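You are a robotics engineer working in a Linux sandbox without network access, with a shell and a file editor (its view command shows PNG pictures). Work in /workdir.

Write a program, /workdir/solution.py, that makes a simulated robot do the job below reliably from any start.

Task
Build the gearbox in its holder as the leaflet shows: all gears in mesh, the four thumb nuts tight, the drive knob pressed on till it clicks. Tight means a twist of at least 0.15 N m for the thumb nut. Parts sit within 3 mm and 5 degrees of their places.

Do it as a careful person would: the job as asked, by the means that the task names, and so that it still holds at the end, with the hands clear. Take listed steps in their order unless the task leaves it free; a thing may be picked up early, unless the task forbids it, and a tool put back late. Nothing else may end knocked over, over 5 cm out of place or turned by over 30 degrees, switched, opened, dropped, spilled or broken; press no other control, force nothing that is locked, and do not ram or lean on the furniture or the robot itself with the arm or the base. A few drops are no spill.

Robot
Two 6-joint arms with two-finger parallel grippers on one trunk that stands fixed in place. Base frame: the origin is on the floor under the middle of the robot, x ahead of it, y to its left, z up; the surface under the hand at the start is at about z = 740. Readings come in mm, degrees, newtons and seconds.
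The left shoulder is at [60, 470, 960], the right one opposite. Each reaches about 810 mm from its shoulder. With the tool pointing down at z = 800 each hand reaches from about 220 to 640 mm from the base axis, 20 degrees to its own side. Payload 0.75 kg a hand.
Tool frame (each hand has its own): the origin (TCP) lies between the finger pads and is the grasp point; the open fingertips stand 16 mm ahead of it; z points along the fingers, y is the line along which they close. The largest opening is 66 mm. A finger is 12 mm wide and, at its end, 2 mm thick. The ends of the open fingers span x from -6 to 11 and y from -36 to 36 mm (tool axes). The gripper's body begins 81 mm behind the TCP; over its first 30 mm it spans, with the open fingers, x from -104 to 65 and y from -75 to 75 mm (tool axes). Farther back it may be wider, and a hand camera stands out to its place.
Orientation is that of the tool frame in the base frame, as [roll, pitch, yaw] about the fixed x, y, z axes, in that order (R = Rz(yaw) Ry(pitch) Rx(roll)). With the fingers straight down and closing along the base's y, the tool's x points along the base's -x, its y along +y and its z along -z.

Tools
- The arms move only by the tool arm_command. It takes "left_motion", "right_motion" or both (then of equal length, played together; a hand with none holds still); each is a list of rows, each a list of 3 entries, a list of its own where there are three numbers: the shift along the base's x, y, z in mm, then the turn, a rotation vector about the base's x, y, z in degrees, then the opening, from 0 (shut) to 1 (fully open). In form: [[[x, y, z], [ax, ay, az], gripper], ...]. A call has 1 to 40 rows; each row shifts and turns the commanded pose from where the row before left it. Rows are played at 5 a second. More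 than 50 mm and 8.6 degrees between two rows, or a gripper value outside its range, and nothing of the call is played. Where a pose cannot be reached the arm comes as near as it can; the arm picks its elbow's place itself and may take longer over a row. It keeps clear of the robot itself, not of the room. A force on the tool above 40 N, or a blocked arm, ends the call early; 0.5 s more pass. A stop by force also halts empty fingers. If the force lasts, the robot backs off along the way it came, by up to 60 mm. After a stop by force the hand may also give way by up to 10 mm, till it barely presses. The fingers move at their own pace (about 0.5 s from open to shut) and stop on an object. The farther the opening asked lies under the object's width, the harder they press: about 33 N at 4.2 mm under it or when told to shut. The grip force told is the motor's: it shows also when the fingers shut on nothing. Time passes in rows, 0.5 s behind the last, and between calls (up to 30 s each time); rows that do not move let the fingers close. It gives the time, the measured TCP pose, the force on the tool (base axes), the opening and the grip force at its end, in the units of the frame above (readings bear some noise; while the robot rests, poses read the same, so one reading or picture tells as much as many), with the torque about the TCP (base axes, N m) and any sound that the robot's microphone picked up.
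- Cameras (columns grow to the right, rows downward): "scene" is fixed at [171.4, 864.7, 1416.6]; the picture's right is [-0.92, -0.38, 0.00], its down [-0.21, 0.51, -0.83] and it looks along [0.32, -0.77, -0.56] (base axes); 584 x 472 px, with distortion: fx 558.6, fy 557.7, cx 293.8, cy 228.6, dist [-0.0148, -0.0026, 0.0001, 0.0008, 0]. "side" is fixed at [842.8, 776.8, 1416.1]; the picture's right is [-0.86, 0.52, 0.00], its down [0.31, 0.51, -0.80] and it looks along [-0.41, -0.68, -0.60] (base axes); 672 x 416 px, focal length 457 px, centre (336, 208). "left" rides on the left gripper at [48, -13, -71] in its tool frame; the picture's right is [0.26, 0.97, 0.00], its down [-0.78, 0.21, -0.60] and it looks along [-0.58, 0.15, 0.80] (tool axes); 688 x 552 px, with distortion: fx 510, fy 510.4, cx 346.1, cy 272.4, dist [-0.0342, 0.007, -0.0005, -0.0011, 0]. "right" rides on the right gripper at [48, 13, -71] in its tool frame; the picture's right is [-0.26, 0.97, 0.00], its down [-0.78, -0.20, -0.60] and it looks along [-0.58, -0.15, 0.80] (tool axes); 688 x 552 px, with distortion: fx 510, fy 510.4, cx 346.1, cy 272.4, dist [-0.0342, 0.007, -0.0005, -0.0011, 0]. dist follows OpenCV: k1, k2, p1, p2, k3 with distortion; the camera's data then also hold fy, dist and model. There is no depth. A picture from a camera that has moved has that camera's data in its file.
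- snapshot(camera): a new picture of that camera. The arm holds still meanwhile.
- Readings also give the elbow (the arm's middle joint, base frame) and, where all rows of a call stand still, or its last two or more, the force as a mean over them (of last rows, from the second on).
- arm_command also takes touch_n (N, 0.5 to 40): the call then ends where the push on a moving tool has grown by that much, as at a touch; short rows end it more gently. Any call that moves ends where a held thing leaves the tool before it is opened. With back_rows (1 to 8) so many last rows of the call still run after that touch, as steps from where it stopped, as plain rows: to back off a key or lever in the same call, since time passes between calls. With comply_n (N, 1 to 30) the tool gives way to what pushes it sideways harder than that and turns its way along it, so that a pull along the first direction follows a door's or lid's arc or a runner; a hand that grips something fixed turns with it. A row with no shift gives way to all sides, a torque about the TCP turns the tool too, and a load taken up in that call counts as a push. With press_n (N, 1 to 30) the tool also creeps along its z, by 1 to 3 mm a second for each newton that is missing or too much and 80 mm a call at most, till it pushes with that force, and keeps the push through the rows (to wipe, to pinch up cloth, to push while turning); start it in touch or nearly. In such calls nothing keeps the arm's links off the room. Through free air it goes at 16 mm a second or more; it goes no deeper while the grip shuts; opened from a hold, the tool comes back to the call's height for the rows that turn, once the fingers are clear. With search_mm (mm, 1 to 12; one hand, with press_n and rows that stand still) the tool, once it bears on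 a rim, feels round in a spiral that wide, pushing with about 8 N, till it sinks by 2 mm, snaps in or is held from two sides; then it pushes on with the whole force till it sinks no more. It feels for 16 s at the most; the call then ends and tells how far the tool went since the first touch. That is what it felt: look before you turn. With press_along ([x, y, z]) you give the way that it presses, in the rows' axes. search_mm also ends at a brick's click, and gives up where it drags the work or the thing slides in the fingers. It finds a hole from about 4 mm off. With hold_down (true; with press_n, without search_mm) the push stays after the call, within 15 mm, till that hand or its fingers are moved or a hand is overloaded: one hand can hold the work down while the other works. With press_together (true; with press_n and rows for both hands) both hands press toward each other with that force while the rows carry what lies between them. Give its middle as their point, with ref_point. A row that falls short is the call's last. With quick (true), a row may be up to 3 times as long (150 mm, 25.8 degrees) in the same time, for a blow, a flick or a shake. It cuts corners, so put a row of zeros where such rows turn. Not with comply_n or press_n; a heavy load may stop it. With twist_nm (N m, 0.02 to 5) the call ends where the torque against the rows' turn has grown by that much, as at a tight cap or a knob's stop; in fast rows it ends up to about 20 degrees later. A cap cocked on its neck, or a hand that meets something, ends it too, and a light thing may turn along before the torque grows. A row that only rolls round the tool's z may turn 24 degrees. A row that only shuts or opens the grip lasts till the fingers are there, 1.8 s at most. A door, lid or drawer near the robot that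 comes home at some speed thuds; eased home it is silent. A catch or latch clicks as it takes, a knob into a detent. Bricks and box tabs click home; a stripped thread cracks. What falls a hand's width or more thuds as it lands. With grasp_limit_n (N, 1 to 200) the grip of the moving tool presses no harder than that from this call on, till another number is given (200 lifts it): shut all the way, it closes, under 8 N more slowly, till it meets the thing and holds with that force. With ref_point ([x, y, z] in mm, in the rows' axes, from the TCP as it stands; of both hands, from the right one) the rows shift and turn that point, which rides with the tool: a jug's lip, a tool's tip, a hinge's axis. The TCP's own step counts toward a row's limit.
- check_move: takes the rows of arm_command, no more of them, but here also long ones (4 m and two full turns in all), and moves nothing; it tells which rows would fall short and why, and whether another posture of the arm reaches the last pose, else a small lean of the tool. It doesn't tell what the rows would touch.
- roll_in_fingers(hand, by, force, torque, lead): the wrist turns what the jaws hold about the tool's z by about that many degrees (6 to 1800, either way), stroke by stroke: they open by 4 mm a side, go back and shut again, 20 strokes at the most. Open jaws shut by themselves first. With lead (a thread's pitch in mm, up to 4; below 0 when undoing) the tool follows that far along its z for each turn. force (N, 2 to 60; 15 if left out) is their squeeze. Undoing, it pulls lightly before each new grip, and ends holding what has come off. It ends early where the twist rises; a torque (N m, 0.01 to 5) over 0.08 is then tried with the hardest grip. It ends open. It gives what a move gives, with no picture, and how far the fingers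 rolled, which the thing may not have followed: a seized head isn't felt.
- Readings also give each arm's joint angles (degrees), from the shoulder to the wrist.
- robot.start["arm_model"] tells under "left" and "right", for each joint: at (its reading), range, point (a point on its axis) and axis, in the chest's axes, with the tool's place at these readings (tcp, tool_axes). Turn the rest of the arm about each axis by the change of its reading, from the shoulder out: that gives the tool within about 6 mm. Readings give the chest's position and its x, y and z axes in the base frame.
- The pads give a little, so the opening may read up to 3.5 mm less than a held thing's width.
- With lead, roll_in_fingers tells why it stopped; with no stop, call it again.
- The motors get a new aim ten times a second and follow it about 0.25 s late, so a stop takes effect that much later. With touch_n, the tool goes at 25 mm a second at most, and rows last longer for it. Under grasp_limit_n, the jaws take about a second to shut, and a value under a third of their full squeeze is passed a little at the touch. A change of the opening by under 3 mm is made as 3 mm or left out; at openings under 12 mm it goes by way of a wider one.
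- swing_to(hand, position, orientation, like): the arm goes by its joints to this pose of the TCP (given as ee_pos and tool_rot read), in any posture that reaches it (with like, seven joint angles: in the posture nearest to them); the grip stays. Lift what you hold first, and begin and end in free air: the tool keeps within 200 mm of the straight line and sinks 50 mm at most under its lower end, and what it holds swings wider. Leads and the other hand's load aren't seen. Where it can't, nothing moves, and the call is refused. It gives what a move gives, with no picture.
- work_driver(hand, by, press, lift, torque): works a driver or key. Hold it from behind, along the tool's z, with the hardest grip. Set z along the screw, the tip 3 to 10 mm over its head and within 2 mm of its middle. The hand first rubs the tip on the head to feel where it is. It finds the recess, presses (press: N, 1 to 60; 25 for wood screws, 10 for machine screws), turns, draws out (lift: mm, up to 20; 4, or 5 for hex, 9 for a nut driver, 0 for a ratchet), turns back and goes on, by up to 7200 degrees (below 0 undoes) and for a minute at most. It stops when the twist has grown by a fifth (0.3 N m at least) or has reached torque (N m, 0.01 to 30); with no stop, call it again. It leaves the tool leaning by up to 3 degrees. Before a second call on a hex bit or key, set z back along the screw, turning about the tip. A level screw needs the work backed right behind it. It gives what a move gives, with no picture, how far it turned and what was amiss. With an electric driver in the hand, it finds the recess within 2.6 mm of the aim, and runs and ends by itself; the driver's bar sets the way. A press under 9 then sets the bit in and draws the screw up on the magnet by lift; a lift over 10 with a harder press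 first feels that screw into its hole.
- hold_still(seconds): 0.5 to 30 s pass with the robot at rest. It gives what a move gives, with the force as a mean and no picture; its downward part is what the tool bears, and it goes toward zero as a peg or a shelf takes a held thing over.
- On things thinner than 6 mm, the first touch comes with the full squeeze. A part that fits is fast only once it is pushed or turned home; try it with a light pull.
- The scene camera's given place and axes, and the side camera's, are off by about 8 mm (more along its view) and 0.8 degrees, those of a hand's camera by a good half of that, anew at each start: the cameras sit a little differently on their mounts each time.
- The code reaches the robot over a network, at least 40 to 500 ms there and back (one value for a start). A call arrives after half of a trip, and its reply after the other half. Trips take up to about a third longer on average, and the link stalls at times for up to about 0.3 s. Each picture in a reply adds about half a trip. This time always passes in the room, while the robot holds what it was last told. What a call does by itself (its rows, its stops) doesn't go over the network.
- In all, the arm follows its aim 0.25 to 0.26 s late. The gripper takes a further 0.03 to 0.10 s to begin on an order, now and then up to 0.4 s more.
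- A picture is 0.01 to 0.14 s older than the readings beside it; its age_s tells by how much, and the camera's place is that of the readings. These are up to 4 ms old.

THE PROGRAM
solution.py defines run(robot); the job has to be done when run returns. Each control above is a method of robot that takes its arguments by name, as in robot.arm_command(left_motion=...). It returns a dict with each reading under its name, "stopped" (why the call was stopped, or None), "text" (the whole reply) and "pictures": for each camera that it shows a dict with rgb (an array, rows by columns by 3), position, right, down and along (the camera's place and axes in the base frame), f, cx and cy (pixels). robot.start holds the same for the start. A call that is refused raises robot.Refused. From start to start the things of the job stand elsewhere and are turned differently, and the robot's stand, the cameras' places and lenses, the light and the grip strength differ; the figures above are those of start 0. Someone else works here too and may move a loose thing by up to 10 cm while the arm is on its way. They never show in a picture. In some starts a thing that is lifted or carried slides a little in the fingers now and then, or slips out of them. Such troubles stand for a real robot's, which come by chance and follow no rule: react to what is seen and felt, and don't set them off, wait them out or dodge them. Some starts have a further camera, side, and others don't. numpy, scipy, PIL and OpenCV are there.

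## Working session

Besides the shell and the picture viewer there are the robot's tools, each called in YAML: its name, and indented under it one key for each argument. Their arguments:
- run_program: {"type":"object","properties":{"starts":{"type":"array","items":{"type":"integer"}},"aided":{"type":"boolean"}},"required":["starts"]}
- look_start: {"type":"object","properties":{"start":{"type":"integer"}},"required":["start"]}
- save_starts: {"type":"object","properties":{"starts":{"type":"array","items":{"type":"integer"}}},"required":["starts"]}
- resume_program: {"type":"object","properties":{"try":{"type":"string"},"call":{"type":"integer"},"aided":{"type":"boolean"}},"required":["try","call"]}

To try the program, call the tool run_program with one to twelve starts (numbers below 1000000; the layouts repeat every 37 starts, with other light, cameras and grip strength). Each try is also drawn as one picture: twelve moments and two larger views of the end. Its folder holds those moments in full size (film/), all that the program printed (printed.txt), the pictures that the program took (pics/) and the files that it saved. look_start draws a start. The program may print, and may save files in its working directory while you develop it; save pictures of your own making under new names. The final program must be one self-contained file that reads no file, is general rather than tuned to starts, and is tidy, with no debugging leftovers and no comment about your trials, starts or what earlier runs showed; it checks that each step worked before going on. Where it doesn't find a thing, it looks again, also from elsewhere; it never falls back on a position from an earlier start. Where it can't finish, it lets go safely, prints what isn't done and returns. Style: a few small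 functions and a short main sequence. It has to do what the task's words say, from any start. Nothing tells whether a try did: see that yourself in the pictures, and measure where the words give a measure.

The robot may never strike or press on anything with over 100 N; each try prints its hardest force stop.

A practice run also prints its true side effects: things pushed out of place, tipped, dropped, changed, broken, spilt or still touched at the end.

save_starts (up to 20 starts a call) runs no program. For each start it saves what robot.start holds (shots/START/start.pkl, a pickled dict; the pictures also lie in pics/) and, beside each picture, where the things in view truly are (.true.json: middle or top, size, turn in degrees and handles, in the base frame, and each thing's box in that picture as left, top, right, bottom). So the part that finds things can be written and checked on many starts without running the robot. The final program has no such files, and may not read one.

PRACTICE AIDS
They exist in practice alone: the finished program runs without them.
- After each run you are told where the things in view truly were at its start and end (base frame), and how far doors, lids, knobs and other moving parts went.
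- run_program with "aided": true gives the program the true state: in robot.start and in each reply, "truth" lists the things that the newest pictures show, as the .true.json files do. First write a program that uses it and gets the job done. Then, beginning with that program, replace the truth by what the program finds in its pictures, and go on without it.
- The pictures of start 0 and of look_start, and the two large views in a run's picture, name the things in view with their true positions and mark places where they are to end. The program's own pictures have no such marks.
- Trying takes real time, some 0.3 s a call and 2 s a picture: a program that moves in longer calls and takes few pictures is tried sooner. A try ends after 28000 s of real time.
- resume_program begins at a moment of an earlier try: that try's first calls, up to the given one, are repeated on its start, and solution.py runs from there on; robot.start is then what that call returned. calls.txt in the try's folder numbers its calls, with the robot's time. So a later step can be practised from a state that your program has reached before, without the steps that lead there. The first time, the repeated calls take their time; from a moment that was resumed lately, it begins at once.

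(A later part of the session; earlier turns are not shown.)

```bash
cd /workdir/dev; cat job.py; cat sim.py
```

```text
from plan import *

IN_HAND, SEATED = (2, 0.8, 2, 1.5, 10, 6), (0.7, 0.7, 5, 0.7, 0.7, 10)
PIVOTS = ((0, 0), (0, 3), (0, -3), (4, 0), (-4, 0), (0, 7), (0, -7), (10, 0), (-10, 0), (20, 0), (-20, 0), (35, 0), (-35, 0))
TRIES, ASKEW, OVERSTRAINED = 16, 7, 6


def persist(action, *arguments):
    """Do something, and do it anew where it meets a setback."""
    for _ in range(2):
        try:
            return action(*arguments)
        except Setback as trouble:
            print(f'Trying again: {trouble}')
    return action(*arguments)


class Load:
    """A thing in a hand."""

    def __init__(self, cell, arm, thing, held, width):
        self.cell, self.arm, self.thing, self.part, self.held, self.width = cell, arm, thing, thing.part, held, width

    @property
    def pose(self):
        return self.arm.pose @ self.held

    def tool_for(self, T):
        return T @ inv(self.held)

    def height(self, goal):
        return self.pose[2, 3] - goal[2, 3]

    def is_over(self, goal):
        return np.hypot(*(self.pose - goal)[:2, 3]) < (9 if self.part in GEARS else 5) and tilt_of(inv(goal) @ self.pose) < ASKEW

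    def feel(self):
        self.thing.pose = upright(self.pose)
        if self.arm.width < 0.6 * self.width:
            self.cell.load = None
            self.arm.grip(self.width + 7)
            raise Setback('it is not in the fingers')

    def look(self):
        """See how the thing lies in the fingers now; gives the picture."""
        self.feel()
        view, prior = View(self.arm), inv(self.arm.mount) @ self.held
        pads = upright(inv(self.held) @ shift(*PAD) @ turn(y=-180))
        others = [view.fingers] + [(shape, inv(view.camera) @ T) for shape, T in self.cell.around(self.thing, self.pose)]
        guesses = [prior @ pads @ turn(y=pitch, z=yaw) @ inv(pads) for pitch, yaw in PIVOTS]
        best, share = prior, 0
        for k in range(len(guesses) + 3):
            if k == len(PIVOTS):
                guesses += [T for _, T in view.search(self.part.shape, guesses, 40, others)] + 3 * [prior]
            T, matched, _ = view.fit(self.part.shape, guesses[k], IN_HAND, others, (10, 8, 6, 4, 3, 2, 2), prior, pads)
            matched -= 0.005 * tilt_of(inv(prior) @ T)
            if matched > share + 0.02:
                best, share = T, matched
            if share > (0.72 if k > 6 else 0.84):
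                break
        say('  in hand', twist(inv(pads) @ inv(prior) @ best @ pads), 'share %.2f' % share, k, 'width', self.arm.width)  # dev
        LOG[-1].update(tag='held', fits=[(self.part.shape, best)])  # dev
        if share < 0.5:
            raise Setback('it cannot be made out in the fingers')
        self.held = self.arm.mount @ best
        return view

    def has_slid(self):
        """Whether the fingertips have crept up the thing so far that it is not held firmly."""
        return apply(inv(self.held), finger_corners(0, 1)[:4])[:, 2].min() > self.part.tips + 4

    def merit(self, T):
        """How well the hand can bring the thing to this pose."""
        tool = self.tool_for(T)
        room, strain = room_for(self.arm, tool, hand_skin(self.width), self.cell.posts(self.thing, T)) + 1, self.arm.strain(tool)
        return -strain - 8 / min(room, 8) if room > 0 and strain < OVERSTRAINED else -np.inf

    def go(self, T, **options):
        self.arm.move(self.tool_for(T), **options)
        self.feel()

    def carry(self, T):
        self.cell.travel(self.arm, self.tool_for(T), hang=max(self.tool_for(U)[2, 3] - self.part.lowest(U) for U in (self.pose, T)))
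        self.feel()

    def sink(self, goal, depth, guided):
        """One short step down toward the goal; gives whether it went freely."""
        before = self.height(goal)
        tool = self.tool_for(shift(z=before - depth) @ goal)
        free = self.arm.sink(depth, tool if guided and self.arm.strain(tool) < OVERSTRAINED else None)
        say('   sink %.1f' % depth, twist(inv(goal) @ self.pose), 'F %.1f' % self.arm.push, 'g' * guided)  # dev
        self.feel()
        return before - self.height(goal) > (0.25 if free else 0.55) * depth

    def wriggle(self, goal, radius):
        """Feel round the goal for the way in; gives whether it sank."""
        before = self.height(goal)
        rocking = min(np.degrees(radius / self.part.lever), 12) if self.part.period else 0
        self.arm.spiral(self.tool_for(shift(z=before) @ goal), self.held[:3, 3], radius, rocking)
        say('   spiral %.1f' % radius, twist(inv(goal) @ self.pose), 'F %.1f' % self.arm.push)  # dev
        self.feel()
        if before - self.height(goal) > 0.9:  # or was it only pushed askew in the fingers?
            self.look()
        return before - self.height(goal) > 0.9

    def lower(self, goal, floor, guided=True):
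        """Feel the way down till the thing is only floor above the goal, or till it sticks for good."""
        radii = [2.8, 2.2, 1.6]
        while self.height(goal) > floor + 1:
            free = self.sink(goal, np.clip(self.height(goal) - floor, 2.5, 6 if self.height(goal) > 25 else 4.5), guided)
            while not free:
                if self.height(goal) < floor + 1.6 or not radii:
                    return
                free = self.wriggle(goal, radii.pop())
                if not self.is_over(goal):
                    return

    def let_go(self):
        self.thing.pose, self.cell.load = upright(self.pose), None
        self.arm.grip(min(self.width + 7, 66))
        self.arm.move(shift(z=30) @ self.arm.pose, speed=10, settle=False)

    def set_down(self, place):
        self.carry(shift(z=12) @ place)
        stops = 0
        while self.height(place) > 0.5 and stops < 2:
            stops += not self.sink(place, np.clip(self.height(place) + 0.5, 2.5, 4.5), True)
        self.let_go()


class Step:
    """How a part goes in. seats() gives the poses that will do. Heights above the seat: the entries, at which it has
    to fit the loose core and then the fixed casing; firm, below which it may be let go; and floor, where it is."""

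    def __init__(self, part, seats, core=(), casing=(), firm=0.0, floor=1.5, finish=Load.let_go):
        self.part, self.seats, self.core, self.entries = part, seats, core, (*core, *casing)
        self.firm, self.floor, self.finish = firm, floor, finish

    def seats_near(self, T):
        """Each seat and how far it is turned from this pose, the nearest first."""
        seats = [seat @ copy for seat in self.seats() for copy in self.part.copies()]
        return sorted(((abs(wrap(yaw_of(seat) - yaw_of(T))), seat) for seat in seats), key=lambda pair: pair[0])


def see(cell, view, thing, guesses, reach, spread):
    """The thing's pose if the picture shows it near one of the guesses, else None."""
    turns = (0, -8, 8) if thing.part.period else (0,)
    found = [view.match(thing.shape, [T @ turn(z=a) for a in turns], reach, spread, cell.around(thing, T)) for T in guesses]
    T, share, seen = max(found, key=lambda find: find[1] * (find[2] > 0.15))
    say('  see', thing.part.name, twist(inv(guesses[0]) @ T), 'share %.2f seen %.2f' % (share, seen))  # dev
    LOG[-1].update(tag='see'), LOG[-1].setdefault('fits', []).append((thing.shape, inv(view.camera) @ T))  # dev
    return T if share > 0.58 and seen > 0.15 else None


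def look_again(cell, arm, thing):
    """Look at a loose thing from close by, and bring its pose up to date."""
    view = cell.watch(arm, apply(thing.pose, (0, 0, thing.part.height / 2)))
    if thing.has_fallen:
        guesses = [thing.pose @ turn(z=a) for a in (0, -10, 10)]
        T, share, _ = view.match_fallen(thing.part, guesses, 24, thing.part.lowest(thing.pose), cell.around(thing, thing.pose))
        say('  see fallen', thing.part.name, twist(inv(thing.pose) @ T), 'share %.2f' % share)  # dev
        LOG[-1].update(tag='see'), LOG[-1].setdefault('fits', []).append((thing.shape, inv(view.camera) @ T))  # dev
        T = T if share > (0.65 if thing.part is NUT else 0.5) else None
    else:
        T = see(cell, view, thing, [thing.pose], 24, STANDING)
    if T is None or abs(T[2, 3] - thing.pose[2, 3]) > 5:
        raise Setback('it is not where it was')
    thing.pose = T if thing.has_fallen else upright(T)


def grasp(cell, arm, thing, pick, width):
    """Come down on a thing, shut the fingers on it where it has this width, and lift it a little."""
    if pick is None:
        raise Setback('there is no room to grip it')
    say('  grip', arm.name, 'lean %.0f swing %.0f' % (180 - tilt_of(pick), arm.swing(pick)), thing.pose[:3, 3], 'tilt %.0f' % tilt_of(thing.pose))  # dev
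    pads = apply(inv(thing.pose) @ pick, PAD)
    middle = pads * (0, 0, 1) if thing.part in SMALL else pads
    opening = min(width + 14 + 2 * np.linalg.norm(pads - middle), 66)
    cell.travel(arm, shift(z=apply(thing.pose, thing.part.shape.points)[:, 2].max() + 18 - apply(pick, PAD)[2]) @ pick, opening=opening)
    arm.line_up(pick, PAD, 10, 1.3)
    for short in (3, 0):
        if arm.pose[2, 3] - pick[2, 3] > 1 + 1.5 * short:
            arm.sink(arm.pose[2, 3] - pick[2, 3] - short)
    say('  at pick', twist(inv(pick) @ arm.pose), 'F %.1f' % arm.push)  # dev
    arm.grip(0, grasp_limit_n=200)
    if not 0.6 * width < arm.width < width + 3:
        arm.grip(opening)
        raise Setback('the fingers do not close on it')
    held = inv(arm.pose) @ thing.pose
    cell.load = load = Load(cell, arm, thing, shift(y=-apply(held, middle)[1]) @ held, width)
    arm.move(shift(z=30) @ arm.pose, speed=8)
    return load


def take(cell, arm, thing, goals):
    """Pick a loose thing up in a grip that suits the goals; gives the load and the goal that it suits."""
    look_again(cell, arm, thing)
    if thing.has_fallen:
        _, pick, goal = choose_tipping(cell, arm, thing)
        say('  tip', '%.1f' % _, goal is not None and (goal[:3, 3], 'to tilt %.0f' % tilt_of(goal), 'put lean %.0f swing %.0f' % (180 - tilt_of(goal @ inv(thing.pose) @ pick), arm.swing(goal @ inv(thing.pose) @ pick))))  # dev
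        return grasp(cell, arm, thing, pick, thing.part.girth), goal
    _, pick, goal = choose_grip(cell, arm, thing, goals)
    say('  merit %.1f' % _)  # dev
    load = grasp(cell, arm, thing, pick, thing.part.width)
    load.look()
    inject(load)  # dev
    return load, goal


def enter(load, step, goal, error):
    """Bring the load down from above its first entry; gives whether it got firmly in."""
    for entry in step.entries:
        target = error @ (load.cell.on_core(goal) if entry in step.core else goal)
        load.arm.line_up(load.tool_for(shift(z=entry - 0.5) @ target), load.held[:3, 3], load.part.lever, 0.5)
        load.sink(target, load.height(target) - entry - 0.5, False)
        load.lower(target, max(entry - 4, step.floor), guided=False)
        if load.height(target) > max(entry - 2.3, step.firm) or not load.is_over(target):
            return False
    load.lower(error @ goal, step.floor)
    return load.height(error @ goal) < step.firm and load.is_over(error @ goal)


def insert(load, step, goal):
    """Carry the load over its seat and lower it in, looking again and starting anew where it sticks."""
    def seat():
        merit, T = max(((min(load.merit(shift(z=z) @ T) for z in (step.floor, above)) - angle / 12, T)
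                        for angle, T in step.seats_near(goal) if angle < 50), key=lambda pair: pair[0])
        if merit == -np.inf or load.has_slid():
            raise Setback('it lies badly in the fingers')
        return T

    above = step.entries[0] + 13
    load.carry(shift(z=above) @ seat())
    load.arm.heard.clear()
    for tries, twist_by in enumerate((0, 0, 8, -8)):
        error = load.cell.register(load.look(), CORE_STIRRED if tries else CORE_AT_REST)
        goal = seat()
        if enter(load, step, goal @ turn(z=twist_by * (load.part in GEARS)), error):
            return step.finish(load)
        say('  stuck at %.1f' % load.height(goal))  # dev
        load.go(shift(z=above - load.height(goal)) @ load.pose, speed=5)
    raise Setback('it does not go in')


def is_seated(cell, arm, thing, step):
    """Look whether the thing sits in its seat; where it sits higher, its pose is noted."""
    seat = step.seats_near(thing.pose)[0][1]
    for swing in (0, 30):
        view = cell.watch(arm, apply(seat, (0, 0, thing.part.height / 2)), swing=swing)
        T = see(cell, view, thing, [shift(z=z) @ seat for z in (0, 2, 6, 11, 16, 21, *step.entries)], 12, SEATED)
        if T is not None:
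            T = see(cell, view, thing, [upright(view.onto_axis(T, seat))], 2, SEATED)
        if T is not None and np.hypot(*(T - seat)[:2, 3]) < 5:
            thing.pose, thing.built = upright(T), T[2, 3] - seat[2, 3] < (4 if thing.part.radius < 20 else 2.5)
            if thing.built:
                thing.pose = upright(view.settle(T, seat))
                take_in(cell, thing, seat)
                cell.register(view)
            return thing.built
    seek(cell, arm, thing)
    return False


def take_in(cell, thing, seat):
    """Make a seated thing part of what is known of the gearbox."""
    thing.pose[2, 3] = seat[2, 3]
    if thing.part in (RING, COVER):
        cell.casing.add(thing.shape, seat[2, 3] - PLATE)
    elif thing.part in (OUTPUT, MIDDLE, SUN):
        cell.core, thing.shape = thing, shaft_shape(32) if thing.part is SUN else carrier_shape(thing.part.posts[0, 3])
    elif thing.part is PLANET:
        count = sum(other.built and other.part is PLANET for other in cell.things)
        cell.core.shape = carrier_shape(cell.core.part.posts[0, 3], (count - 1) % 3 + 1)


def seek(cell, arm, thing):
    """Look for a thing that is not where it was: round that place first, then all over the table."""
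    cell.things = [other for other in cell.things if other is not thing]
    for distance, swing in ((260, 0), (330, 30), (330, -30)):
        cell.find([cell.watch(arm, np.r_[thing.pose[:2, 3], TABLE], distance, swing)])
        if not cell.missing(thing.part):
            return
    find_all(cell)


def find_all(cell):
    for swing in (0, 7, -7):
        if any(cell.find(cell.sweep(arm, swing)) for arm in cell.arms):
            return


def put_away(cell):
    """Set down on a free place of the table whatever a hand holds; gives whether there was something."""
    load = cell.load
    if load:
        load.feel()
        with suppress(Setback):
            load.look()
        hand, posts = hand_skin(load.width, min(load.width + 7, 66)), cell.posts(load.thing)
        for attitude in (upright(load.pose), load.pose):
            places = [load.part.resting(place @ turn(z=a) @ frame(rot=attitude[:3, :3]))
                      for place in free_places(cell, load.thing)[:240:4] for a in range(-90, 91, 30)]
            merit, tool = best_pose(load.arm, map(load.tool_for, places), hand, posts)
            if merit > -np.inf:
                break
        load.set_down(tool @ load.held)
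    return bool(load)


def next_pick(cell, step):
    """Arm, thing and goals for the next pick, and whether these are its seats rather than a place on the table."""
    if cell.missing(step.part) and not cell.loose(step.part):
        persist(find_all, cell)
    merit, arm, thing = best_of((choose_tipping(cell, arm, thing)[0], arm, thing)
                                for thing in cell.things if thing.has_fallen for arm in cell.arms)
    if merit > -np.inf:
        return arm, thing, [], False
    loose = cell.loose(step.part)
    if not loose:
        raise Unfinished(f'no {step.part.name} is to be had')
    astray = [thing for thing in loose if cell.is_over_gearbox(thing.pose)]
    seats = [shift(z=step.floor) @ seat for seat in step.seats()]
    arm, thing, goals = not astray and choose_clearing(cell) or choose_way(cell, astray or loose, seats)
    return arm, thing, goals, goals is seats


def install(cell, step):
    """Build one part in, and try anew where something goes amiss."""
    for _ in range(TRIES):
        arm, thing, goals, direct = next_pick(cell, step)
        try:
            load, goal = take(cell, arm, thing, goals)
            if direct:
                insert(load, step, goal)
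                thing.built = step.part is KNOB
            else:
                load.set_down(goal)
        except Setback as trouble:
            print(f'{thing.part.name}: {trouble}')
            budget(cell)  # dev
            if persist(put_away, cell) and direct:
                cell.register(persist(cell.watch, arm, apply(cell.holder, (0, 0, 45))))
        if not direct or not cell.is_over_gearbox(thing.pose):
            persist(seek, cell, arm, thing)
        elif thing.built or persist(is_seated, cell, arm, thing, step):
            mark(cell, step.part.name + ' %d' % sum(t.built and t.part is step.part for t in cell.things))  # dev
            return thing
        else:  # dev
            say('== not seated'); budget(cell)  # dev
    raise Unfinished(f'the {step.part.name} would not go in')


def planet_seat(cell, k):
    """Pose of a planet on a pin of the carrier, with its teeth in the ring's gaps."""
    x, y, z = apply(inv(cell.holder) @ cell.core.pose, (*PINS[k], cell.core.part.posts[0, 3]))
    angle = np.degrees(np.arctan2(y, x))
    return cell.holder @ turn(z=angle) @ shift(*PINS[0], z) @ turn(z=15 - 3 * angle)


def sun_seats(cell, rise):
    """Poses of a gear amid the carrier's planets, with its teeth in their gaps."""
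    T = inv(cell.holder) @ cell.core.pose
    z = T[2, 3] + cell.core.part.posts[0, 3] + rise
    return [cell.holder @ shift(z=z) @ turn(z=4 * yaw_of(T) + a) for a in range(0, 120, 30)]


def survey(cell):
    """Find the holder, learn the arms' errors on it, and find the parts."""
    for arm in cell.arms:
        cell.park(arm)
    for swing in (0, 7, -7):
        views = [view for arm in cell.arms for view in cell.sweep(arm, swing)]
        cell.holder, cell.sightings = cell.spot_holder(views), []
        if cell.holder is not None and all(cell.calibrate(arm) or cell.calibrate(arm) for arm in cell.arms[::-1]):
            say(len(cell.sightings), twist(cell.holder), np.linalg.norm(cell.adjust(), axis=1).max())  # dev
            if not cell.find(views):
                say('missing', len(cell.things))  # dev
                find_all(cell)
            say(*[(t.part.name[:3], t.pose[:2, 3].round().astype(int).tolist()) for t in cell.things])  # dev
            mark(cell, 'survey')  # dev
            cell.surveyed = True
            return
    raise Unfinished('the holder cannot be made out')
# symbolic run of the planner on every layout
import sys
exec(open('../solution.py').read())
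class Rb: start=pickle.load(open('/workdir/shots/0/start.pkl','rb'))
N={p.name:p for p in PARTS}; N['gearbox cover']=COVER
LAY=pickle.load(open('/workdir/dev/layouts.pkl','rb'))
FOURTH={0:(377,314),1:(635,108),2:(356,158),3:(583,30),4:(460,110),5:(502,-270),6:(381,59),7:(349,216),8:(341,254),9:(364,-133),10:(673,196),11:(438,148),12:(418,-43),13:(323,-125),14:(391,277),15:(402,94),16:(449,-91),17:(354,-167),18:(330,-264),19:(395,274),20:(298,-40),21:(385,-162),22:(510,-250),23:(482,-78),24:(406,-52),25:(350,-262),26:(397,-19),27:(321,-70),28:(301,-54),29:(360,117),30:(521,125),31:(422,100),32:(482,-126),33:(315,-97),34:(379,111),35:(400,-239),36:(438,-28)}
def make(s,seed=None):
    T,H,K,_=LAY[s]; c=Cell(Rb)
    if seed is not None:
        rng=np.random.default_rng(seed*100+s)
        for a in c.arms: a.set_errors(rng.normal(size=17)*ERROR_SPREAD*np.r_[.3,.3,.5,.7,.9,.5,np.zeros(11)])
    for t in T:
        p=N[t['name']]; c.things.append(Thing(p,shift(*t['centre'][:2],TABLE+16*(p is BEARING))@turn(z=t['yaw'])))
        if p is BEARING: c.stand=np.array(t['centre'][:2])
    c.things+=[Thing(KNOB,shift(*np.mean(K,0),TABLE)),Thing(NUT,shift(*FOURTH[s],TABLE))]
    P=np.array([(*t.pose[:2,3],t.part.radius) for t in c.things])
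    if s==24: h=(480,300)
    elif H: h=np.round((H[-1]-(30,0))/50)*50+(30,0)
    else: h=max(((x,y) for x in (430,480,530) for y in range(-50,151,50)),key=lambda p:(np.maximum(np.abs(P[:,:2]-p)-(65,75),0).max(1)-P[:,2]).min())
    c.holder=shift(*h,PLATE)
    return c
def info(arm,pick):
    pass
    q=arm.joints_for(pick); return 'lean %.0f q2 %.0f q4 %.0f q5 %.0f'%(180-tilt_of(pick),q[1],q[3],q[4])
def do(c,step,out):
    for _ in range(4):
        arm,thing,goals,direct=next_pick(c,step)
        merit,pick,goal=choose_grip(c,arm,thing,goals)
        place=goal@inv(thing.pose)@pick; q=np.array([arm.joints_for(U) for U in (pick,place)])
        if merit<-13 or not direct or q[:,4].min()<22: out.append(f'{thing.part.name[:3]}{"" if direct else "->"}({thing.pose[0,3]:.0f},{thing.pose[1,3]:.0f}) {merit:.0f} {"CORNER " if thing.part in SMALL and np.hypot(*apply(inv(thing.pose)@pick,PAD)[:2])>5 else ""}{arm.name[0]} {info(arm,pick)}/{q[1,4]:.0f}')
        thing.pose=upright(goal)
        if direct:
            seat=step.seats_near(goal)[0][1]; thing.pose=seat.copy(); thing.built=True; take_in(c,thing,seat); return thing
    raise Unfinished('loop')
if __name__=='__main__':
  for s in eval(sys.argv[1]):
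    c=make(s,int(sys.argv[2]) if len(sys.argv)>2 else None); out=[]; t0=time.time()
    try:
        if 'clear_behind' in globals():
            def shift_aside(cell,thing,arm,goals):
                m,pick,goal=choose_grip(cell,arm,thing,goals); out.append(f'EARLY {thing.part.name[:3]}({thing.pose[0,3]:.0f},{thing.pose[1,3]:.0f}) {m:.0f} {arm.name[0]} {info(arm,pick)}'); thing.pose=upright(goal)
            clear_behind(c)
        for step in stack(c): do(c,step,out)
        for stud in CROSSWISE:
            n=do(c,Step(NUT,at(c,NUT_FREE,stud),casing=[2],firm=1.3,floor=-.8),out); n.pose[2,3]=PLATE+77
        do(c,Step(KNOB,at(c,91),core=[8.7],firm=4.5,floor=.5),out)
    except Unfinished as e: out.append('FAIL '+str(e)+str([t.pose[:2,3] for t in c.things if not t.built and t.part.name in str(e)]))
    print(s,c.holder[:2,3],'%.0fs'%(time.time()-t0),' | '.join(out),flush=True)
```

```bash
cd /workdir/dev; cat last.py; cat devlog.py
```

```text
from job import *

NUT_FREE, NUT_NEARLY_HOME, KNOB_HOME, PITCH = 82.2, 77.3, 91, 1.0
TIGHT = np.array([0.14, 0.2, 0.3])
CROSSWISE = STUDS[[0, 2, 1, 3]]


def row_angle(T):
    """How far a row may turn the hand round an upright axis: the more it leans, the less."""
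    return min(20, 5 / max(np.hypot(*T[:2, 2]), 0.01))


def about(axis, angle):
    return shift(*axis) @ turn(z=angle) @ shift(*-axis)


def turn_nut(arm, axis, by, **options):
    """Turn what the hand holds clockwise round the upright through axis, bearing down a little; gives whether it got there."""
    start, n = arm.pose, int(by / row_angle(arm.pose)) + 1
    poses = [about(axis, -a) @ shift(z=-PITCH * a / 360) @ start for a in by * np.arange(1, n + 1) / n]
    with suppress(Setback):
        arm.play(arm.aims_along(poses, push=3)[0], quick=True, **options)
    say('  turned %d' % by, twist(inv(poses[-1]) @ arm.pose), 'z %.1f' % (apply(arm.pose, PAD)[2] - PLATE), 'w', arm.width, arm.reply[arm.name + '_grip_force'], arm.reply[arm.name + '_contact_force'], arm.moment, 'felt %.2f' % twist_felt(arm), 't', arm.reply['time'])  # dev
    return not arm.reply['stopped'] and np.linalg.norm(apply(arm.pose, PAD) - apply(poses[-1], PAD)) < 4


def twist_felt(arm):
    """The twist (N m) against a clockwise turn, less what the wrist's own friction adds at this lean."""
    return arm.moment[2] - 0.03 - 0.15 * (1 - arm.pose[2, 2] ** 2)


def start_thread(load):
    """Give a nut that sits on the tip of its stud a first turn, and let go."""
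    arm, axis = load.arm, load.pose[:3, 3]
    hand, posts = hand_skin(NUT.width, NUT.width + 7), load.cell.posts(load.thing, load.pose)
    room = next((a for a in range(10, 240, 10) if rate(arm, about(axis, -a) @ arm.pose, hand, posts) < -20), 240)
    turn_nut(arm, axis, max(room - 10, 20))
    load.let_go()


class Stroke:
    """The poses in which one arm turns a nut, from the first grip to the last."""

    def __init__(self, cell, nut, stud):
        self.cell, self.nut, self.axis = cell, nut, apply(cell.holder, (*stud, 0))
        hand, posts = hand_skin(NUT.width, NUT.width + 14), cell.posts(nut, nut.pose)
        ways = [(*best_stroke(arm, [shift(*self.axis + (0, 0, NUT_NEARLY_HOME)) @ copy @ NUT.grips(lean)[0] for copy in NUT.copies()],
                              hand, posts), lean, arm) for arm in cell.arms for lean in LEANS]
        merit, self.poses, lean, self.arm = max(ways, key=lambda way: way[0] + len(way[1]) / 3 - way[2] / 12)
        if merit == -np.inf:
            raise Unfinished('no hand can turn a thumb nut')
        self.angle = 10 * len(self.poses) - 10
        say('  strokes', self.arm.name, 'merit %.1f' % merit, lean, self.angle)  # dev

    @property
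    def level(self):
        return self.nut.pose[2, 3] - PLATE

    @property
    def first(self):
        return shift(z=self.level - NUT_NEARLY_HOME) @ self.poses[0]

    def do(self, work):
        """Come to the nut, work on it, and leave it with open fingers."""
        self.cell.use(self.arm)
        self.cell.travel(self.arm, shift(z=24) @ self.first, opening=NUT.width + 14)
        try:
            self.come()
            self.look()
            work(self)
        finally:
            self.arm.grip(NUT.width + 14)
            self.arm.move(shift(z=30) @ self.arm.pose, speed=10, settle=False)

    def look(self):
        """See how far down the nut is."""
        guesses = [shift(*self.axis[:2], self.nut.pose[2, 3] + z) for z in (0, 3, -3)]
        T = see(self.cell, View(self.arm), self.nut, guesses, 12, SEATED)
        if T is None:
            raise Setback('it is not on its stud')
        self.nut.pose = shift(*self.axis[:2], T[2, 3])
        say('  nut at %.2f' % self.level, twist(inv(self.first) @ self.arm.pose))  # dev

    def grip(self, force):
        self.arm.grip(0, grasp_limit_n=force)
        if not 0.8 * NUT.width < self.arm.width < 1.2 * NUT.width:
            raise Setback('the fingers do not close on it')

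    def go_back(self):
        """Open the fingers and take them back to the first grip."""
        arm = self.arm
        arm.grip(NUT.width + 14)
        arm.anchor()
        back = wrap(heading_of(self.first) - heading_of(arm.pose) - 150) + 150
        angles = np.linspace(-back, 0, int(abs(back) / (1.2 * row_angle(arm.pose))) + 2)[1:]
        aims = arm.aims_along([about(self.axis, a) @ self.first for a in angles])[0]
        arm.play(aims + aims[-1:], quick=True)
        self.come()

    def come(self):
        for _ in range(3):
            if np.linalg.norm(apply(self.arm.pose, PAD) - apply(self.first, PAD)) > 3.5:
                self.arm.move(self.first, speed=6)


def run_down(stroke):
    """Spin a nut down till it is just short of the cover."""
    idle = 0
    while stroke.level > NUT_NEARLY_HOME + 0.15:
        before, turned, smooth = stroke.level, 0, True
        while smooth and turned < 500 and stroke.level > NUT_NEARLY_HOME + 0.1:
            by = min(stroke.angle, 360 * (stroke.level - NUT_NEARLY_HOME) / PITCH)
            stroke.grip(15)
            smooth, turned = turn_nut(stroke.arm, stroke.axis, by, twist_nm=0.2), turned + by
            stroke.nut.pose[2, 3] -= PITCH * by / 360 * smooth
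            stroke.go_back()
        stroke.look()
        idle = idle + 1 if before - stroke.level < 0.3 else 0
        if idle and stroke.level < NUT_NEARLY_HOME + 1:
            return
        if idle > 2:
            raise Setback('it does not run down its thread')


def tighten(stroke):
    """Turn a nut on in short steps till the wrist has felt again and again that it is tight."""
    tight, turned = 0, 0
    while turned < 1200:
        stroke.grip(200)
        for _ in range(stroke.angle // 20):
            smooth, turned = turn_nut(stroke.arm, stroke.axis, 20), turned + 20
            tight += np.sum(twist_felt(stroke.arm) > TIGHT)
            if tight >= 5 or not smooth:
                break
        stroke.go_back()
        if tight >= 5:
            stroke.look()
            if stroke.level < NUT_NEARLY_HOME + 0.3:
                return
            tight = 0
    raise Unfinished('a thumb nut does not get tight')


def has_clicked(arm):
    return any('snap' in sound or 'click' in sound for sound in arm.heard)


def press_home(load):
    """Push the knob down its shaft, harder and harder, till it clicks; then let go."""
    arm = load.arm
    for push in 3 * (10, 16, 21, 25, 29, 33, 0):
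        if has_clicked(arm):
            return load.let_go()
        with suppress(Setback):
            if push:
                arm.sink(1.5, push=push)
            else:
                arm.grip(KNOB.width + 7)
                arm.move(load.tool_for(shift(*load.cell.core.pose[:2, 3], PLATE + KNOB_HOME + 1) @ turn(z=yaw_of(load.pose))), speed=5)
                arm.grip(0)
        say('  press', push, twist(inv(load.cell.holder) @ load.pose), arm.reply[arm.name + '_contact_force'], arm.width)  # dev
    load.let_go()
    raise Unfinished('the drive knob does not click home')


def at(cell, z, place=(0, 0)):
    """The seat at this height over the base plate."""
    return lambda: [cell.holder @ shift(*place, z)]


def handy(seats):
    """Those seats of a carrier in which no pin stands on the far side, where a hand could hardly reach it."""
    return [seat for seat in seats if abs(wrap(yaw_of(seat) - 60, 120)) < 22]


def stack(cell):
    """The leaflet's steps up to the nuts, in their order."""
    outputs = handy(cell.holder @ shift(z=-8.6) @ turn(z=a) for a in range(0, 120, 15))
    planets = [Step(PLANET, lambda k=k: [planet_seat(cell, k)], core=[19.5], firm=14.5) for k in range(3)]
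    return [Step(OUTPUT, lambda: outputs, casing=[8.6], firm=3.5, floor=1),
            Step(RING, at(cell, 0), casing=[STUD_TOP], firm=STUD_TOP - 6), *planets,
            Step(MIDDLE, lambda: handy(sun_seats(cell, 1)), core=[20.1, 11.1], firm=7),
            Step(RING, at(cell, 30), casing=[STUD_TOP - 30], firm=STUD_TOP - 36), *planets,
            Step(SUN, lambda: sun_seats(cell, 0), core=[21.1, 12.1], firm=8),
            Step(COVER, at(cell, 60), core=[SHAFT_TOP - 60], casing=[STUD_TOP - 60], firm=18),
            Step(BEARING, at(cell, 79), core=[SHAFT_TOP - 79], firm=12, floor=5)]


def screw_on(cell, stud):
    """Put a nut on a stud and spin it down; where it drops off again, begin anew."""
    step = Step(NUT, at(cell, NUT_FREE, stud), casing=[STUD_TOP - NUT_FREE], firm=1.3, floor=-0.8, finish=start_thread)
    nut = install(cell, step)
    for _ in range(4):
        stroke = Stroke(cell, nut, stud)
        try:
            stroke.do(run_down)
            return stroke
        except Setback as trouble:
            print(f'{NUT.name}: {trouble}')
            if not persist(is_seated, cell, stroke.arm, nut, step):
                nut = install(cell, step)
    raise Unfinished('a thumb nut does not run down its thread')


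def fasten(cell):
    """Spin all four nuts down, tighten them crosswise, and go over them once more."""
    nuts = [screw_on(cell, stud).nut for stud in CROSSWISE]
    mark(cell, 'down')  # dev
    for nut, stud in 2 * list(zip(nuts, CROSSWISE))[::-1]:
        persist(Stroke(cell, nut, stud).do, tighten)
        mark(cell, 'tight %d %d' % tuple(np.sign(stud)))  # dev


def withdraw(cell):
    """Set down what is held, let go, and take both hands clear."""
    with suppress(Setback):
        persist(put_away, cell)
    for arm in cell.arms:
        with suppress(Setback):
            if arm.name == cell.busy:
                arm.grip(min(arm.width + 7, 66))
                persist(cell.park, arm)


def run(robot):
    robot = Counted(robot)  # dev
    cell = Cell(robot)
    try:
        persist(survey, cell)
        for step in stack(cell):
            install(cell, step)
        fasten(cell)
        install(cell, Step(KNOB, at(cell, KNOB_HOME), core=[SHAFT_TOP - KNOB_HOME], firm=4.5, floor=0.5, finish=press_home))
        print('The gearbox is built.')
    except (Unfinished, Setback, robot.Refused) as trouble:
        print(f'Not done: {trouble}.')
    finally:  # dev
        dump(cell)  # dev
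    withdraw(cell)
    print('== end', SETBACKS[0], 'setbacks;', [k for k in MARKS if 'setb' not in k][-1])  # dev
import pickle, time, os
LOG, TAG, CALLS, TRACE, SETBACKS = [], [''], [0], [], [0, 9]
_look = Arm.look
def _logged(self):
    d = _look(self)
    LOG.append(dict(tag=TAG[0], cam=self.name, pic={**d, 'rgb': cv2.imencode('.jpg', np.ascontiguousarray(d['rgb']), [1, 97, cv2.IMWRITE_JPEG_SAMPLING_FACTOR, cv2.IMWRITE_JPEG_SAMPLING_FACTOR_444])[1]}, q=self.q.copy(), width=self.width, time=self.reply.get('time'), call=CALLS[0]))
    say(f'  [pic {len(LOG) - 1} call {CALLS[0]} t {self.reply["time"]:.0f}]')
    return d
Arm.look = _logged
import builtins
_OUT = []
def say(*a):
    if not _OUT: _OUT.append(open('log.txt', 'w'))
    builtins.print(*a, file=_OUT[0], flush=True)
def print(*a, **k):
    say(*a); builtins.print(*a, **k)
np.set_printoptions(suppress=True, precision=2, linewidth=170)
class Counted:
    def __init__(self, robot): self._r = robot
    def __getattr__(self, k):
        v = getattr(self._r, k)
        if k in ('start', 'Refused'): return v
        def call(*a, **kw):
            CALLS[0] += 1
            r = v(*a, **kw)
            if k != 'snapshot':
                TRACE.append((CALLS[0], k, kw, {a: b for a, b in r.items() if a not in ('pictures', 'truth', 'text')}))
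                odd = [l for l in r['text'].split('\n') if not l.startswith(('time', 'left', 'right', 'chest', 'stops so far'))]
                if odd: say('  !!', CALLS[0], odd, [a for a in r if not a.startswith(('time', 'left', 'right', 'chest', 'text', 'stopped'))])
            return r
        return call
def budget(c):
    SETBACKS[0] += 1; mark(c, 'setback %d' % SETBACKS[0])
    if SETBACKS[0] > SETBACKS[1]: raise Unfinished('dev budget')
def state(c):
    return pickle.dumps(dict(holder=c.holder, stand=c.stand, busy=c.busy, things=[(t.part.name, t.pose, t.built) for t in c.things], calls=CALLS[0],
        arms=[{k: v for k, v in a.__dict__.items() if k != 'robot'} for a in c.arms], load=c.load and (c.load.arm.name, c.things.index(c.load.thing), c.load.held, c.load.width)))
MARKS = {}
def mark(c, name):
    MARKS[name] = state(c); say(f'== {name}: call {CALLS[0]} t {max(a.reply["time"] for a in c.arms):.0f} cpu {time.process_time():.0f} real {time.time() - T0:.0f}')
    pickle.dump(MARKS, open('marks.pkl', 'wb'))
T0 = time.time()
def restore(robot, run, name):
    s = pickle.loads(pickle.load(open(f'/workdir/runs/{run}/marks.pkl', 'rb'))[name])
    c = Cell.__new__(Cell); c.holder, c.stand, c.sightings, c.things, c.arms = s['holder'], s['stand'], [], [], []
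    c.busy, c.casing, c.core, c.load, c.unseen, c.surveyed = s.get('busy'), plate_shape(), None, None, 0, True
    for n, T, b in s['things']: c.things.append(Thing(next(p for p in PARTS if p.name == n), T))
    for t, (n, T, b) in sorted(zip(c.things, s['things']), key=lambda p: p[0].pose[2, 3] + 3 * (p[0].part in (SUN, MIDDLE))):
        if b:
            t.built = True
            take_in(c, t, c.holder @ shift(z=30 * round((T[2, 3] - PLATE) / 30)) if t.part in (RING, COVER) else T)
    for d in s['arms']:
        a = Arm.__new__(Arm); a.__dict__.update(d); a.robot = robot; c.arms.append(a)
        a.heard = []
        if 'leads' not in d:
            a.leads, a.doubts = LEADS.copy(), np.array([np.diag(spread ** 2) for spread in LEAD_SPREAD])
            a.read(robot.start if robot and a.name + '_ee_pos' in robot.start else a.reply); a.anchored = False
    for a in c.arms:
        if not hasattr(a, 'command'): a.command, a.anchored = a.motor_pose(a.at_ease()), False
    if s.get('load'): c.load = Load(c, c.arms[s['load'][0] == 'right'], c.things[s['load'][1]], s['load'][2], (s['load'] + (c.things[s['load'][1]].part.width,))[3])
    CALLS[0] = s['calls']
    return c
def dump(c, **more):
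    log = [{**l, 'fits': [(sh.__dict__, T) for sh, T in l.get('fits', [])]} for l in LOG]
    pickle.dump(dict(log=log, trace=TRACE, holder=c.holder, cal={a.name: a.errors for a in c.arms}, leads={a.name: a.leads for a in c.arms}, **more), open('log.pkl', 'wb'))
def inject(load): pass
```

```bash
cd /workdir; sed -n 68,135p runs/029_start73/log.txt | cut -c1-220; sed -n 500,600p runs/029_start73/log.txt | cut -c1-220
```

```text
  [pic 31 call 75 t 116]
   move [-0.17 -0.02 -0.02  0.37  0.05 -0.65] [-1. -1.  1.  1. -1. -1.] [-0.24  0.46  0.35] F -0.4
  [pic 32 call 77 t 120]
   move [-0.01 -1.25 -0.35  0.33  0.37 -0.06] [ 1.  0.  1. -1.  1.  1.] [ 1.21 -0.49  1.33] F -0.4
  [pic 33 call 79 t 124]
   move [-0.06  0.03 -0.05  0.31  0.25 -0.55] [-1.  0. -0.  1. -1. -1.] [-0.59  0.02 -0.08] F 1.5
  [pic 34 call 81 t 126]
   move [ 0.12 -0.14  0.02 -0.45 -0.11  0.35] [-1.  1. -1.  1.  1. -1.] [ 0.31 -0.    0.62] F 0.0
  [pic 35 call 83 t 129]
   move [ 0.   -0.07  0.13 -0.   -0.08  0.21] [ 1.  1. -1. -1.  1.  1.] [-0.29  0.18  0.04] F -0.5
  [pic 36 call 85 t 133]
   move [ 0.04  0.08  0.09 -0.16 -0.01  0.04] [-1.  1. -1. -1.  1. -1.] [-0.34 -0.11 -1.22] F -2.3
  [pic 37 call 87 t 137]
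   move [ 0.13  0.39 -0.08 -0.14  0.47  0.01] [ 1. -1. -0.  0.  1.  1.] [-1.56  0.79 -3.3 ] F -2.1
  [pic 38 call 89 t 142]
   move [-0.03  0.99  0.21  0.05 -0.23 -0.15] [-1. -0.  0. -0. -0. -1.] [-0.09  0.15  1.4 ] F 3.4
  [pic 39 call 91 t 148]
22 [532.33  45.36 754.2    0.     0.   179.7 ] 2.4243413727953054
('out', [357, 342]) ('mid', [476, 304]) ('rin', [503, 467]) ('rin', [606, 319]) ('pla', [643, -51]) ('pla', [395, -94]) ('pla', [318, 87]) ('pla', [511, -377]) ('pla', [335, 178]) ('pla', [644, 32]) ('sun', [451, 162]) (
== survey: call 91 t 148 cpu 34 real 332
   move [ 0.01 -0.19 -0.01  0.04  0.08  0.14] [ 1. -1.  1. -0. -1.  1.] [ 0.17 -0.16  0.88] F -2.4
  [pic 40 call 93 t 180]
  see output carrier [-0.22 -0.09  0.62 -0.08 -0.07  0.07] share 0.94 seen 1.00
  merit -9.3
  grip left lean 20 swing -33 [356.65 342.04 740.37] tilt 0
   move [ 0.03 -0.02 -0.13  0.06  0.1  -0.1 ] [ 1.  1. -0. -1. -1.  1.] [ 0.7  -0.5   0.34] F 2.7
   move [-0.2  -0.03  0.07 -0.7  -0.12  0.57] [ 0.  1.  0. -1. -1.  1.] [ 0.6   0.18 -0.01] F 2.4
   line [ 0.09 -0.53] [-0.14 -0.09  0.07] h 6.9 F 2.4
  at pick [ 1.    0.03 -0.18  0.04  0.29  0.08] F 2.9
   move [ 0.15 -0.27 -0.03  0.28 -0.13 -0.34] [-0. -1. -1.  1.  1. -1.] [ 0.88 -1.17  1.22] F -7.0
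  [pic 41 call 100 t 192]
  in hand [-0.02 -0.07  0.3   0.28 -0.27 -0.31] share 0.83 7 width 6.8
   move [-0.17  0.25 -0.46 -0.06  0.32  0.  ] [ 0.  1.  1. -1. -1.  1.] [ 0.66  0.11 -0.38] F 2.8
  [pic 42 call 103 t 198]
  in hand [ 0.07  0.05 -0.09 -0.2   0.13  0.02] share 0.81 7 width 6.8
  casing [ 0.12 -0.46  0.14 -0.03 -0.05  0.15] share 0.81 68
   move [ 0.11 -0.2   0.19 -0.11 -0.32  0.1 ] [-0.  0.  0. -0. -1.  0.] [1.27 0.1  0.98] F 2.5
   line [ 0.44 -0.65] [-0.17 -0.12 -0.03] h 5.6 F 2.5
   line [1.   1.98] [-0.32 -0.1   0.87] h 5.5 F -1.8
   line [-1.16  0.16] [ 0.04  0.13 -0.11] h 6.0 F -1.3
   line [ 0.86 -0.01] [-0.31 -0.18 -0.04] h 5.9 F -0.7
   line [-1.2  -1.27] [-0.16  0.34 -0.08] h 6.3 F -1.5
   line [0.88 1.4 ] [-0.43 -0.09 -0.19] h 5.7 F -1.2
   line [ 0.47 -1.84] [-0.54  0.1  -0.32] h 6.3 F -1.7
   line [0.01 0.55] [-0.25  0.05  0.58] h 6.9 F -1.6
   sink 5.9 [-0.81 -0.45  7.98 -0.18 -0.2  -0.74] F 1.7 
   sink 3.4 [ 0.    0.72  3.18  0.15 -0.49 -0.8 ] F 1.8 
   sink 2.5 [-0.46  0.66  0.    0.37  0.12  0.13] F 3.1 g
   move [-0.11  0.04  0.07 -0.08 -0.19  0.15] [ 0.  1.  0.  1. -1. -1.] [ 0.36 -0.08 -0.74] F 2.5
  [pic 43 call 119 t 220]
  see output carrier [ 0.12  0.79  0.29  0.05 -0.12  0.47] share 0.86 seen 0.90
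  see output carrier [ 0.12  0.63  1.28 -0.05 -0.09  0.02] share 0.84 seen 0.90
  casing [ 0.46 -0.35  0.22 -0.01  0.02  0.03] share 0.84 390
  core [-0.24 -0.34 -0.01  0.01 -0.01 -0.06] [   0.26    0.11   -8.61   -0.01   -0.02 -104.57] share 0.85 229
== output carrier 1: call 119 t 220 cpu 43 real 421
   move [-0.08 -0.02  0.09  0.18 -0.09 -0.39] [ 1. -1.  1. -0. -1.  0.] [-0.16  0.09 -0.25] F -3.8
  [pic 44 call 121 t 230]
  see ring gear [-0.07  0.14 -0.43  0.04 -0.01  0.03] share 0.92 seen 1.00
  merit -11.6
  grip left lean 30 swing -16 [605.98 318.96 739.7 ] tilt 0
   move [ 0.07  0.05  0.14 -0.72 -0.06  0.67] [ 1.  1.  1. -1. -1.  1.] [-0.82  0.33 -0.5 ] F 3.3
   move [-0.08  0.    0.01 -0.13  0.04  0.02] [ 0.  1.  0. -1. -1.  1.] [-0.28 -0.4   0.04] F 3.5
   line [-0.17  0.44] [-0.08  0.07  0.12] h 7.2 F 3.5
  at pick [-0.32 -0.51 -0.   -0.01 -0.12  0.18] F 3.6
ring gear: the fingers do not close on it
== setback 1: call 127 t 240 cpu 48 real 443
   move [-0.05  0.05  0.23  0.11 -0.25  0.13] [ 0. -1. -1. -0.  1. -1.] [-0.51  0.64 -1.49] F -5.8
  [pic 45 call 129 t 242]
== planet gear 4: call 423 t 760 cpu 137 real 1314
   move [ 0.22  0.01 -0.14  0.02  0.22 -0.04] [ 1. -1.  1. -0.  1.  1.] [-0.11 -1.09  0.68] F 1.5
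   move [ 0.02  0.28 -0.41 -0.09  0.28  0.07] [ 1.  1. -1. -0. -1.  1.] [ 1.17  0.06 -0.26] F 1.9
  [pic 110 call 427 t 775]
  see planet gear [-0.37  0.34 -0.42  0.01 -0.02 -0.11] share 0.85 seen 1.00
  merit -3.4
  grip right lean 0 swing 4 [ 510.53 -376.54  739.42] tilt 0
   move [-0.12  0.11 -0.06  0.13  0.04 -0.12] [-1.  1. -1. -0.  1. -1.] [-0.12  0.92 -0.62] F 0.5
   move [-0.    0.04 -0.1  -0.2  -0.01  0.19] [-0.  1.  0.  0. -1. -0.] [0.57 0.31 0.1 ] F 2.3
   line [ 0.46 -0.26] [-0.06 -0.07 -0.13] h 6.9 F 2.3
  at pick [ 0.94  0.34  1.33 -0.07  0.25 -0.09] F 1.7
   move [-0.17 -0.23  0.41  0.3  -0.32 -0.53] [ 0. -1. -0. -0.  1.  0.] [-0.9  -0.49  0.13] F -4.7
  [pic 111 call 434 t 785]
  in hand [ 0.55  0.16 -0.2   1.14 -0.22 -0.07] share 0.87 6 width 14.0
   move [ 0.17  0.22 -0.39 -0.07  0.4   0.08] [-0.  1.  1. -1. -1.  1.] [ 0.17  0.16 -0.2 ] F 2.4
   sink 4.5 [-0.16  0.77  7.77  0.18  0.07 -0.02] F 1.7 g
   sink 4.5 [ 1.81  0.71  4.35  0.18 -0.42  0.01] F 2.4 g
   sink 4.5 [ 0.8   0.68  0.86  0.18 -0.16  0.01] F 2.4 g
   sink 2.5 [ 0.64  0.51 -0.34  0.18 -0.13  0.01] F 6.3 g
   move [-0.13  0.13 -0.04  0.25  0.02 -0.36] [ 1. -1.  1.  1.  1.  1.] [ 0.08  0.17 -0.78] F -1.2
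  [pic 112 call 444 t 802]
  found planet gear 0.84 [322.79   1.09 740.04] tilt 0
   move [-0.05 -0.22  0.41 -0.08 -0.1   0.1 ] [-1. -1.  1.  0.  1. -1.] [-1.68  0.52 -1.05] F 1.1
   move [ 0.06 -0.04  0.23  0.05 -0.17  0.3 ] [-1.  1. -1. -0.  0. -1.] [-0.67 -0.15 -0.8 ] F 0.4
  [pic 113 call 448 t 816]
  see planet gear [-0.55  0.38 -0.01 -0.02 -0.02  0.13] share 0.80 seen 1.00
  merit -10.8
  grip left lean 20 swing 1 [322.24   1.47 740.04] tilt 0
   move [-0.14  0.03 -0.12  0.11 -0.18 -0.48] [ 1.  1.  1.  0. -1.  0.] [1.42 1.13 0.14] F 3.5
   move [-0.03  0.03  0.56  0.25  0.12 -0.41] [-0.  1. -0.  0. -1. -0.] [-0.88 -0.13 -0.32] F 3.4
   line [-0.62  0.11] [0.13 0.01 0.18] h 7.7 F 3.4
  at pick [-1.28 -0.3  -0.62  0.12 -0.24  0.18] F 2.5
   move [ 0.19  0.01  0.3   0.07 -0.27  0.07] [-0. -1. -0. -0.  1.  0.] [-1.42  0.04 -0.92] F -5.3
  [pic 114 call 455 t 826]
  in hand [ 0.09 -0.14 -0.31 -0.14  0.15 -0.15] share 0.86 0 width 13.5
   move [-0.11 -0.19  0.03  0.22  0.08 -0.28] [ 1.  1.  1. -1. -1.  1.] [0.68 0.59 1.59] F 2.3
  [pic 115 call 458 t 832]
  in hand [-0.24  0.02  0.24  0.13  0.21  0.09] share 0.83 7 width 13.2
  casing [-0.05 -0.02  0.84 -0.02  0.01  0.06] share 0.60 369
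  core [-0.26 -0.27 -0.15  0.01 -0.05 -0.01] [  0.65   0.35  18.45   0.07  -0.01 141.97] share 0.75 126
   move [-0.12 -0.03  0.11  0.12 -0.18 -0.06] [ 0.  0.  1. -1. -1.  1.] [ 0.29  0.76 -0.39] F 2.5
   line [ 0.08 -0.82] [ 0.02 -0.14 -0.06] h 7.3 F 2.5
   line [0.1  0.78] [-0.08  0.05  0.54] h 6.1 F -2.2
   line [-0.15  0.22] [ 0.2  -0.19  0.09] h 6.5 F -0.8
   sink 5.5 [ 0.81 -1.15 21.61 -0.55 -0.09 -0.07] F 1.3 
   sink 4.5 [ 1.38 -1.46 19.32 -0.63 -0.21 -0.1 ] F 3.9 
   sink 3.8 [ 2.17 -1.67 18.33 -0.7  -0.36 -0.09] F 3.6 
   sink 2.8 [ 2.15 -1.69 18.13 -0.75 -0.32 -0.04] F 4.3 
   spiral 1.6 [ 0.35  1.3  16.77 -0.24  0.44  0.1 ] F 5.1
  [pic 116 call 467 t 846]
  in hand [ 0.07 -0.06 -0.03  1.11  5.17 -3.4 ] share 0.79 7 width 13.2
   sink 2.5 [ 0.51  2.55 17.18  4.54  1.99 -3.31] F 5.9 
   spiral 2.2 [ 0.8   1.35 16.5   3.76  3.01  0.12] F 6.9
   sink 4.5 [ 4.07 -1.64 12.98 -0.46 -0.68  0.14] F 10.5 g
   sink 4.5 [ 4.46 -1.29 11.99 -0.58 -0.81  0.3 ] F 10.9 g
   spiral 1.6 [-0.06  0.82 10.38  0.14  0.33  0.16] F 5.7
  [pic 117 call 473 t 860]
  in hand [-0.07 -0.12  1.51 -0.43 23.08 -4.29] share 0.52 15 width 13.0
  stuck at 14.6
   move [ 0.13 -0.    0.21  0.    0.03  0.05] [-0. -1. -1.  0.  1. -0.] [-1.33  0.79 -0.85] F -5.4
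  [pic 118 call 475 t 864]
  in hand [ 0.87  0.07 -0.74 -0.52  3.82 -0.26] share 0.63 15 width 13.0
  casing [ 0.42 -0.99  0.17  0.01  0.05 -0.03] share 0.67 322
  core [ 0.18  0.48  0.   -0.05 -0.01  4.73] [  0.21   0.09  18.6   -0.01  -0.07 146.7 ] share 0.79 128
   move [-0.03 -0.19  0.05  0.41 -0.06 -0.25] [ 1.  1. -1. -1.  1.  1.] [0.36 0.08 0.79] F 1.4
   line [-0.46  0.5 ] [ 0.31 -0.06 -0.01] h 6.3 F 1.4
   line [-0.62 -0.05] [ 0.1  -0.07 -0.19] h 5.2 F 0.0
   line [1.2  1.41] [ 0.32 -0.57  0.18] h 6.3 F -0.8
   line [-2.   -0.72] [ 0.45  0.33 -0.34] h 6.0 F -1.5
   line [0.35 0.88] [ 0.64 -0.22  0.15] h 6.9 F -1.3
   line [-0.7  -0.69] [0.76 0.22 0.17] h 7.0 F -1.2
   line [0.75 0.26] [ 0.87 -0.17  0.43] h 7.6 F -0.4
   sink 6.6 [-0.4  -0.77 18.62 -0.9  -0.52 -0.36] F 2.7 
   sink 3.1 [-2.15 -1.45 12.96 -1.22  0.19 -0.37] F 2.6 
   sink 4.5 [-0.17 -0.96  7.96 -0.37  0.1   0.1 ] F 2.2 g
   sink 4.5 [-0.71 -0.61  3.2  -0.15  0.2  -0.12] F 2.9 g
   sink 2.5 [ 0.4  -0.15  1.51 -0.13 -0.09  0.07] F 2.3 g
   move [ 0.02  0.29 -0.34 -0.14  0.26 -0.28] [-1.  1. -1.  1.  1. -1.] [ 0.13  0.3  -1.04] F -1.7
  [pic 119 call 492 t 890]
  see planet gear [-0.34 -0.13  1.04  0.28 -0.33  0.18] share 0.76 seen 0.98
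  see planet gear [-0.39 -0.1   0.56  0.29 -0.33 -0.03] share 0.76 seen 0.98
  casing [ 0.52 -0.86  0.34 -0.17  0.03 -0.13] share 0.72 861
  core [ 0.7  -0.21 -0.04  0.06  0.05  0.31] [ -0.26   0.65  18.56  -0.04   0.09 147.02] share 0.90 267
== planet gear 5: call 492 t 890 cpu 154 real 1594
Not done: no way was found to take the planet gear to its place.
   move [ 0.05 -0.04 -0.05 -0.01  0.04 -0.22] [ 1. -1.  1. -0.  1.  1.] [ 0.07 -0.19  0.49] F 0.9
== end 1 setbacks; planet gear 5
```

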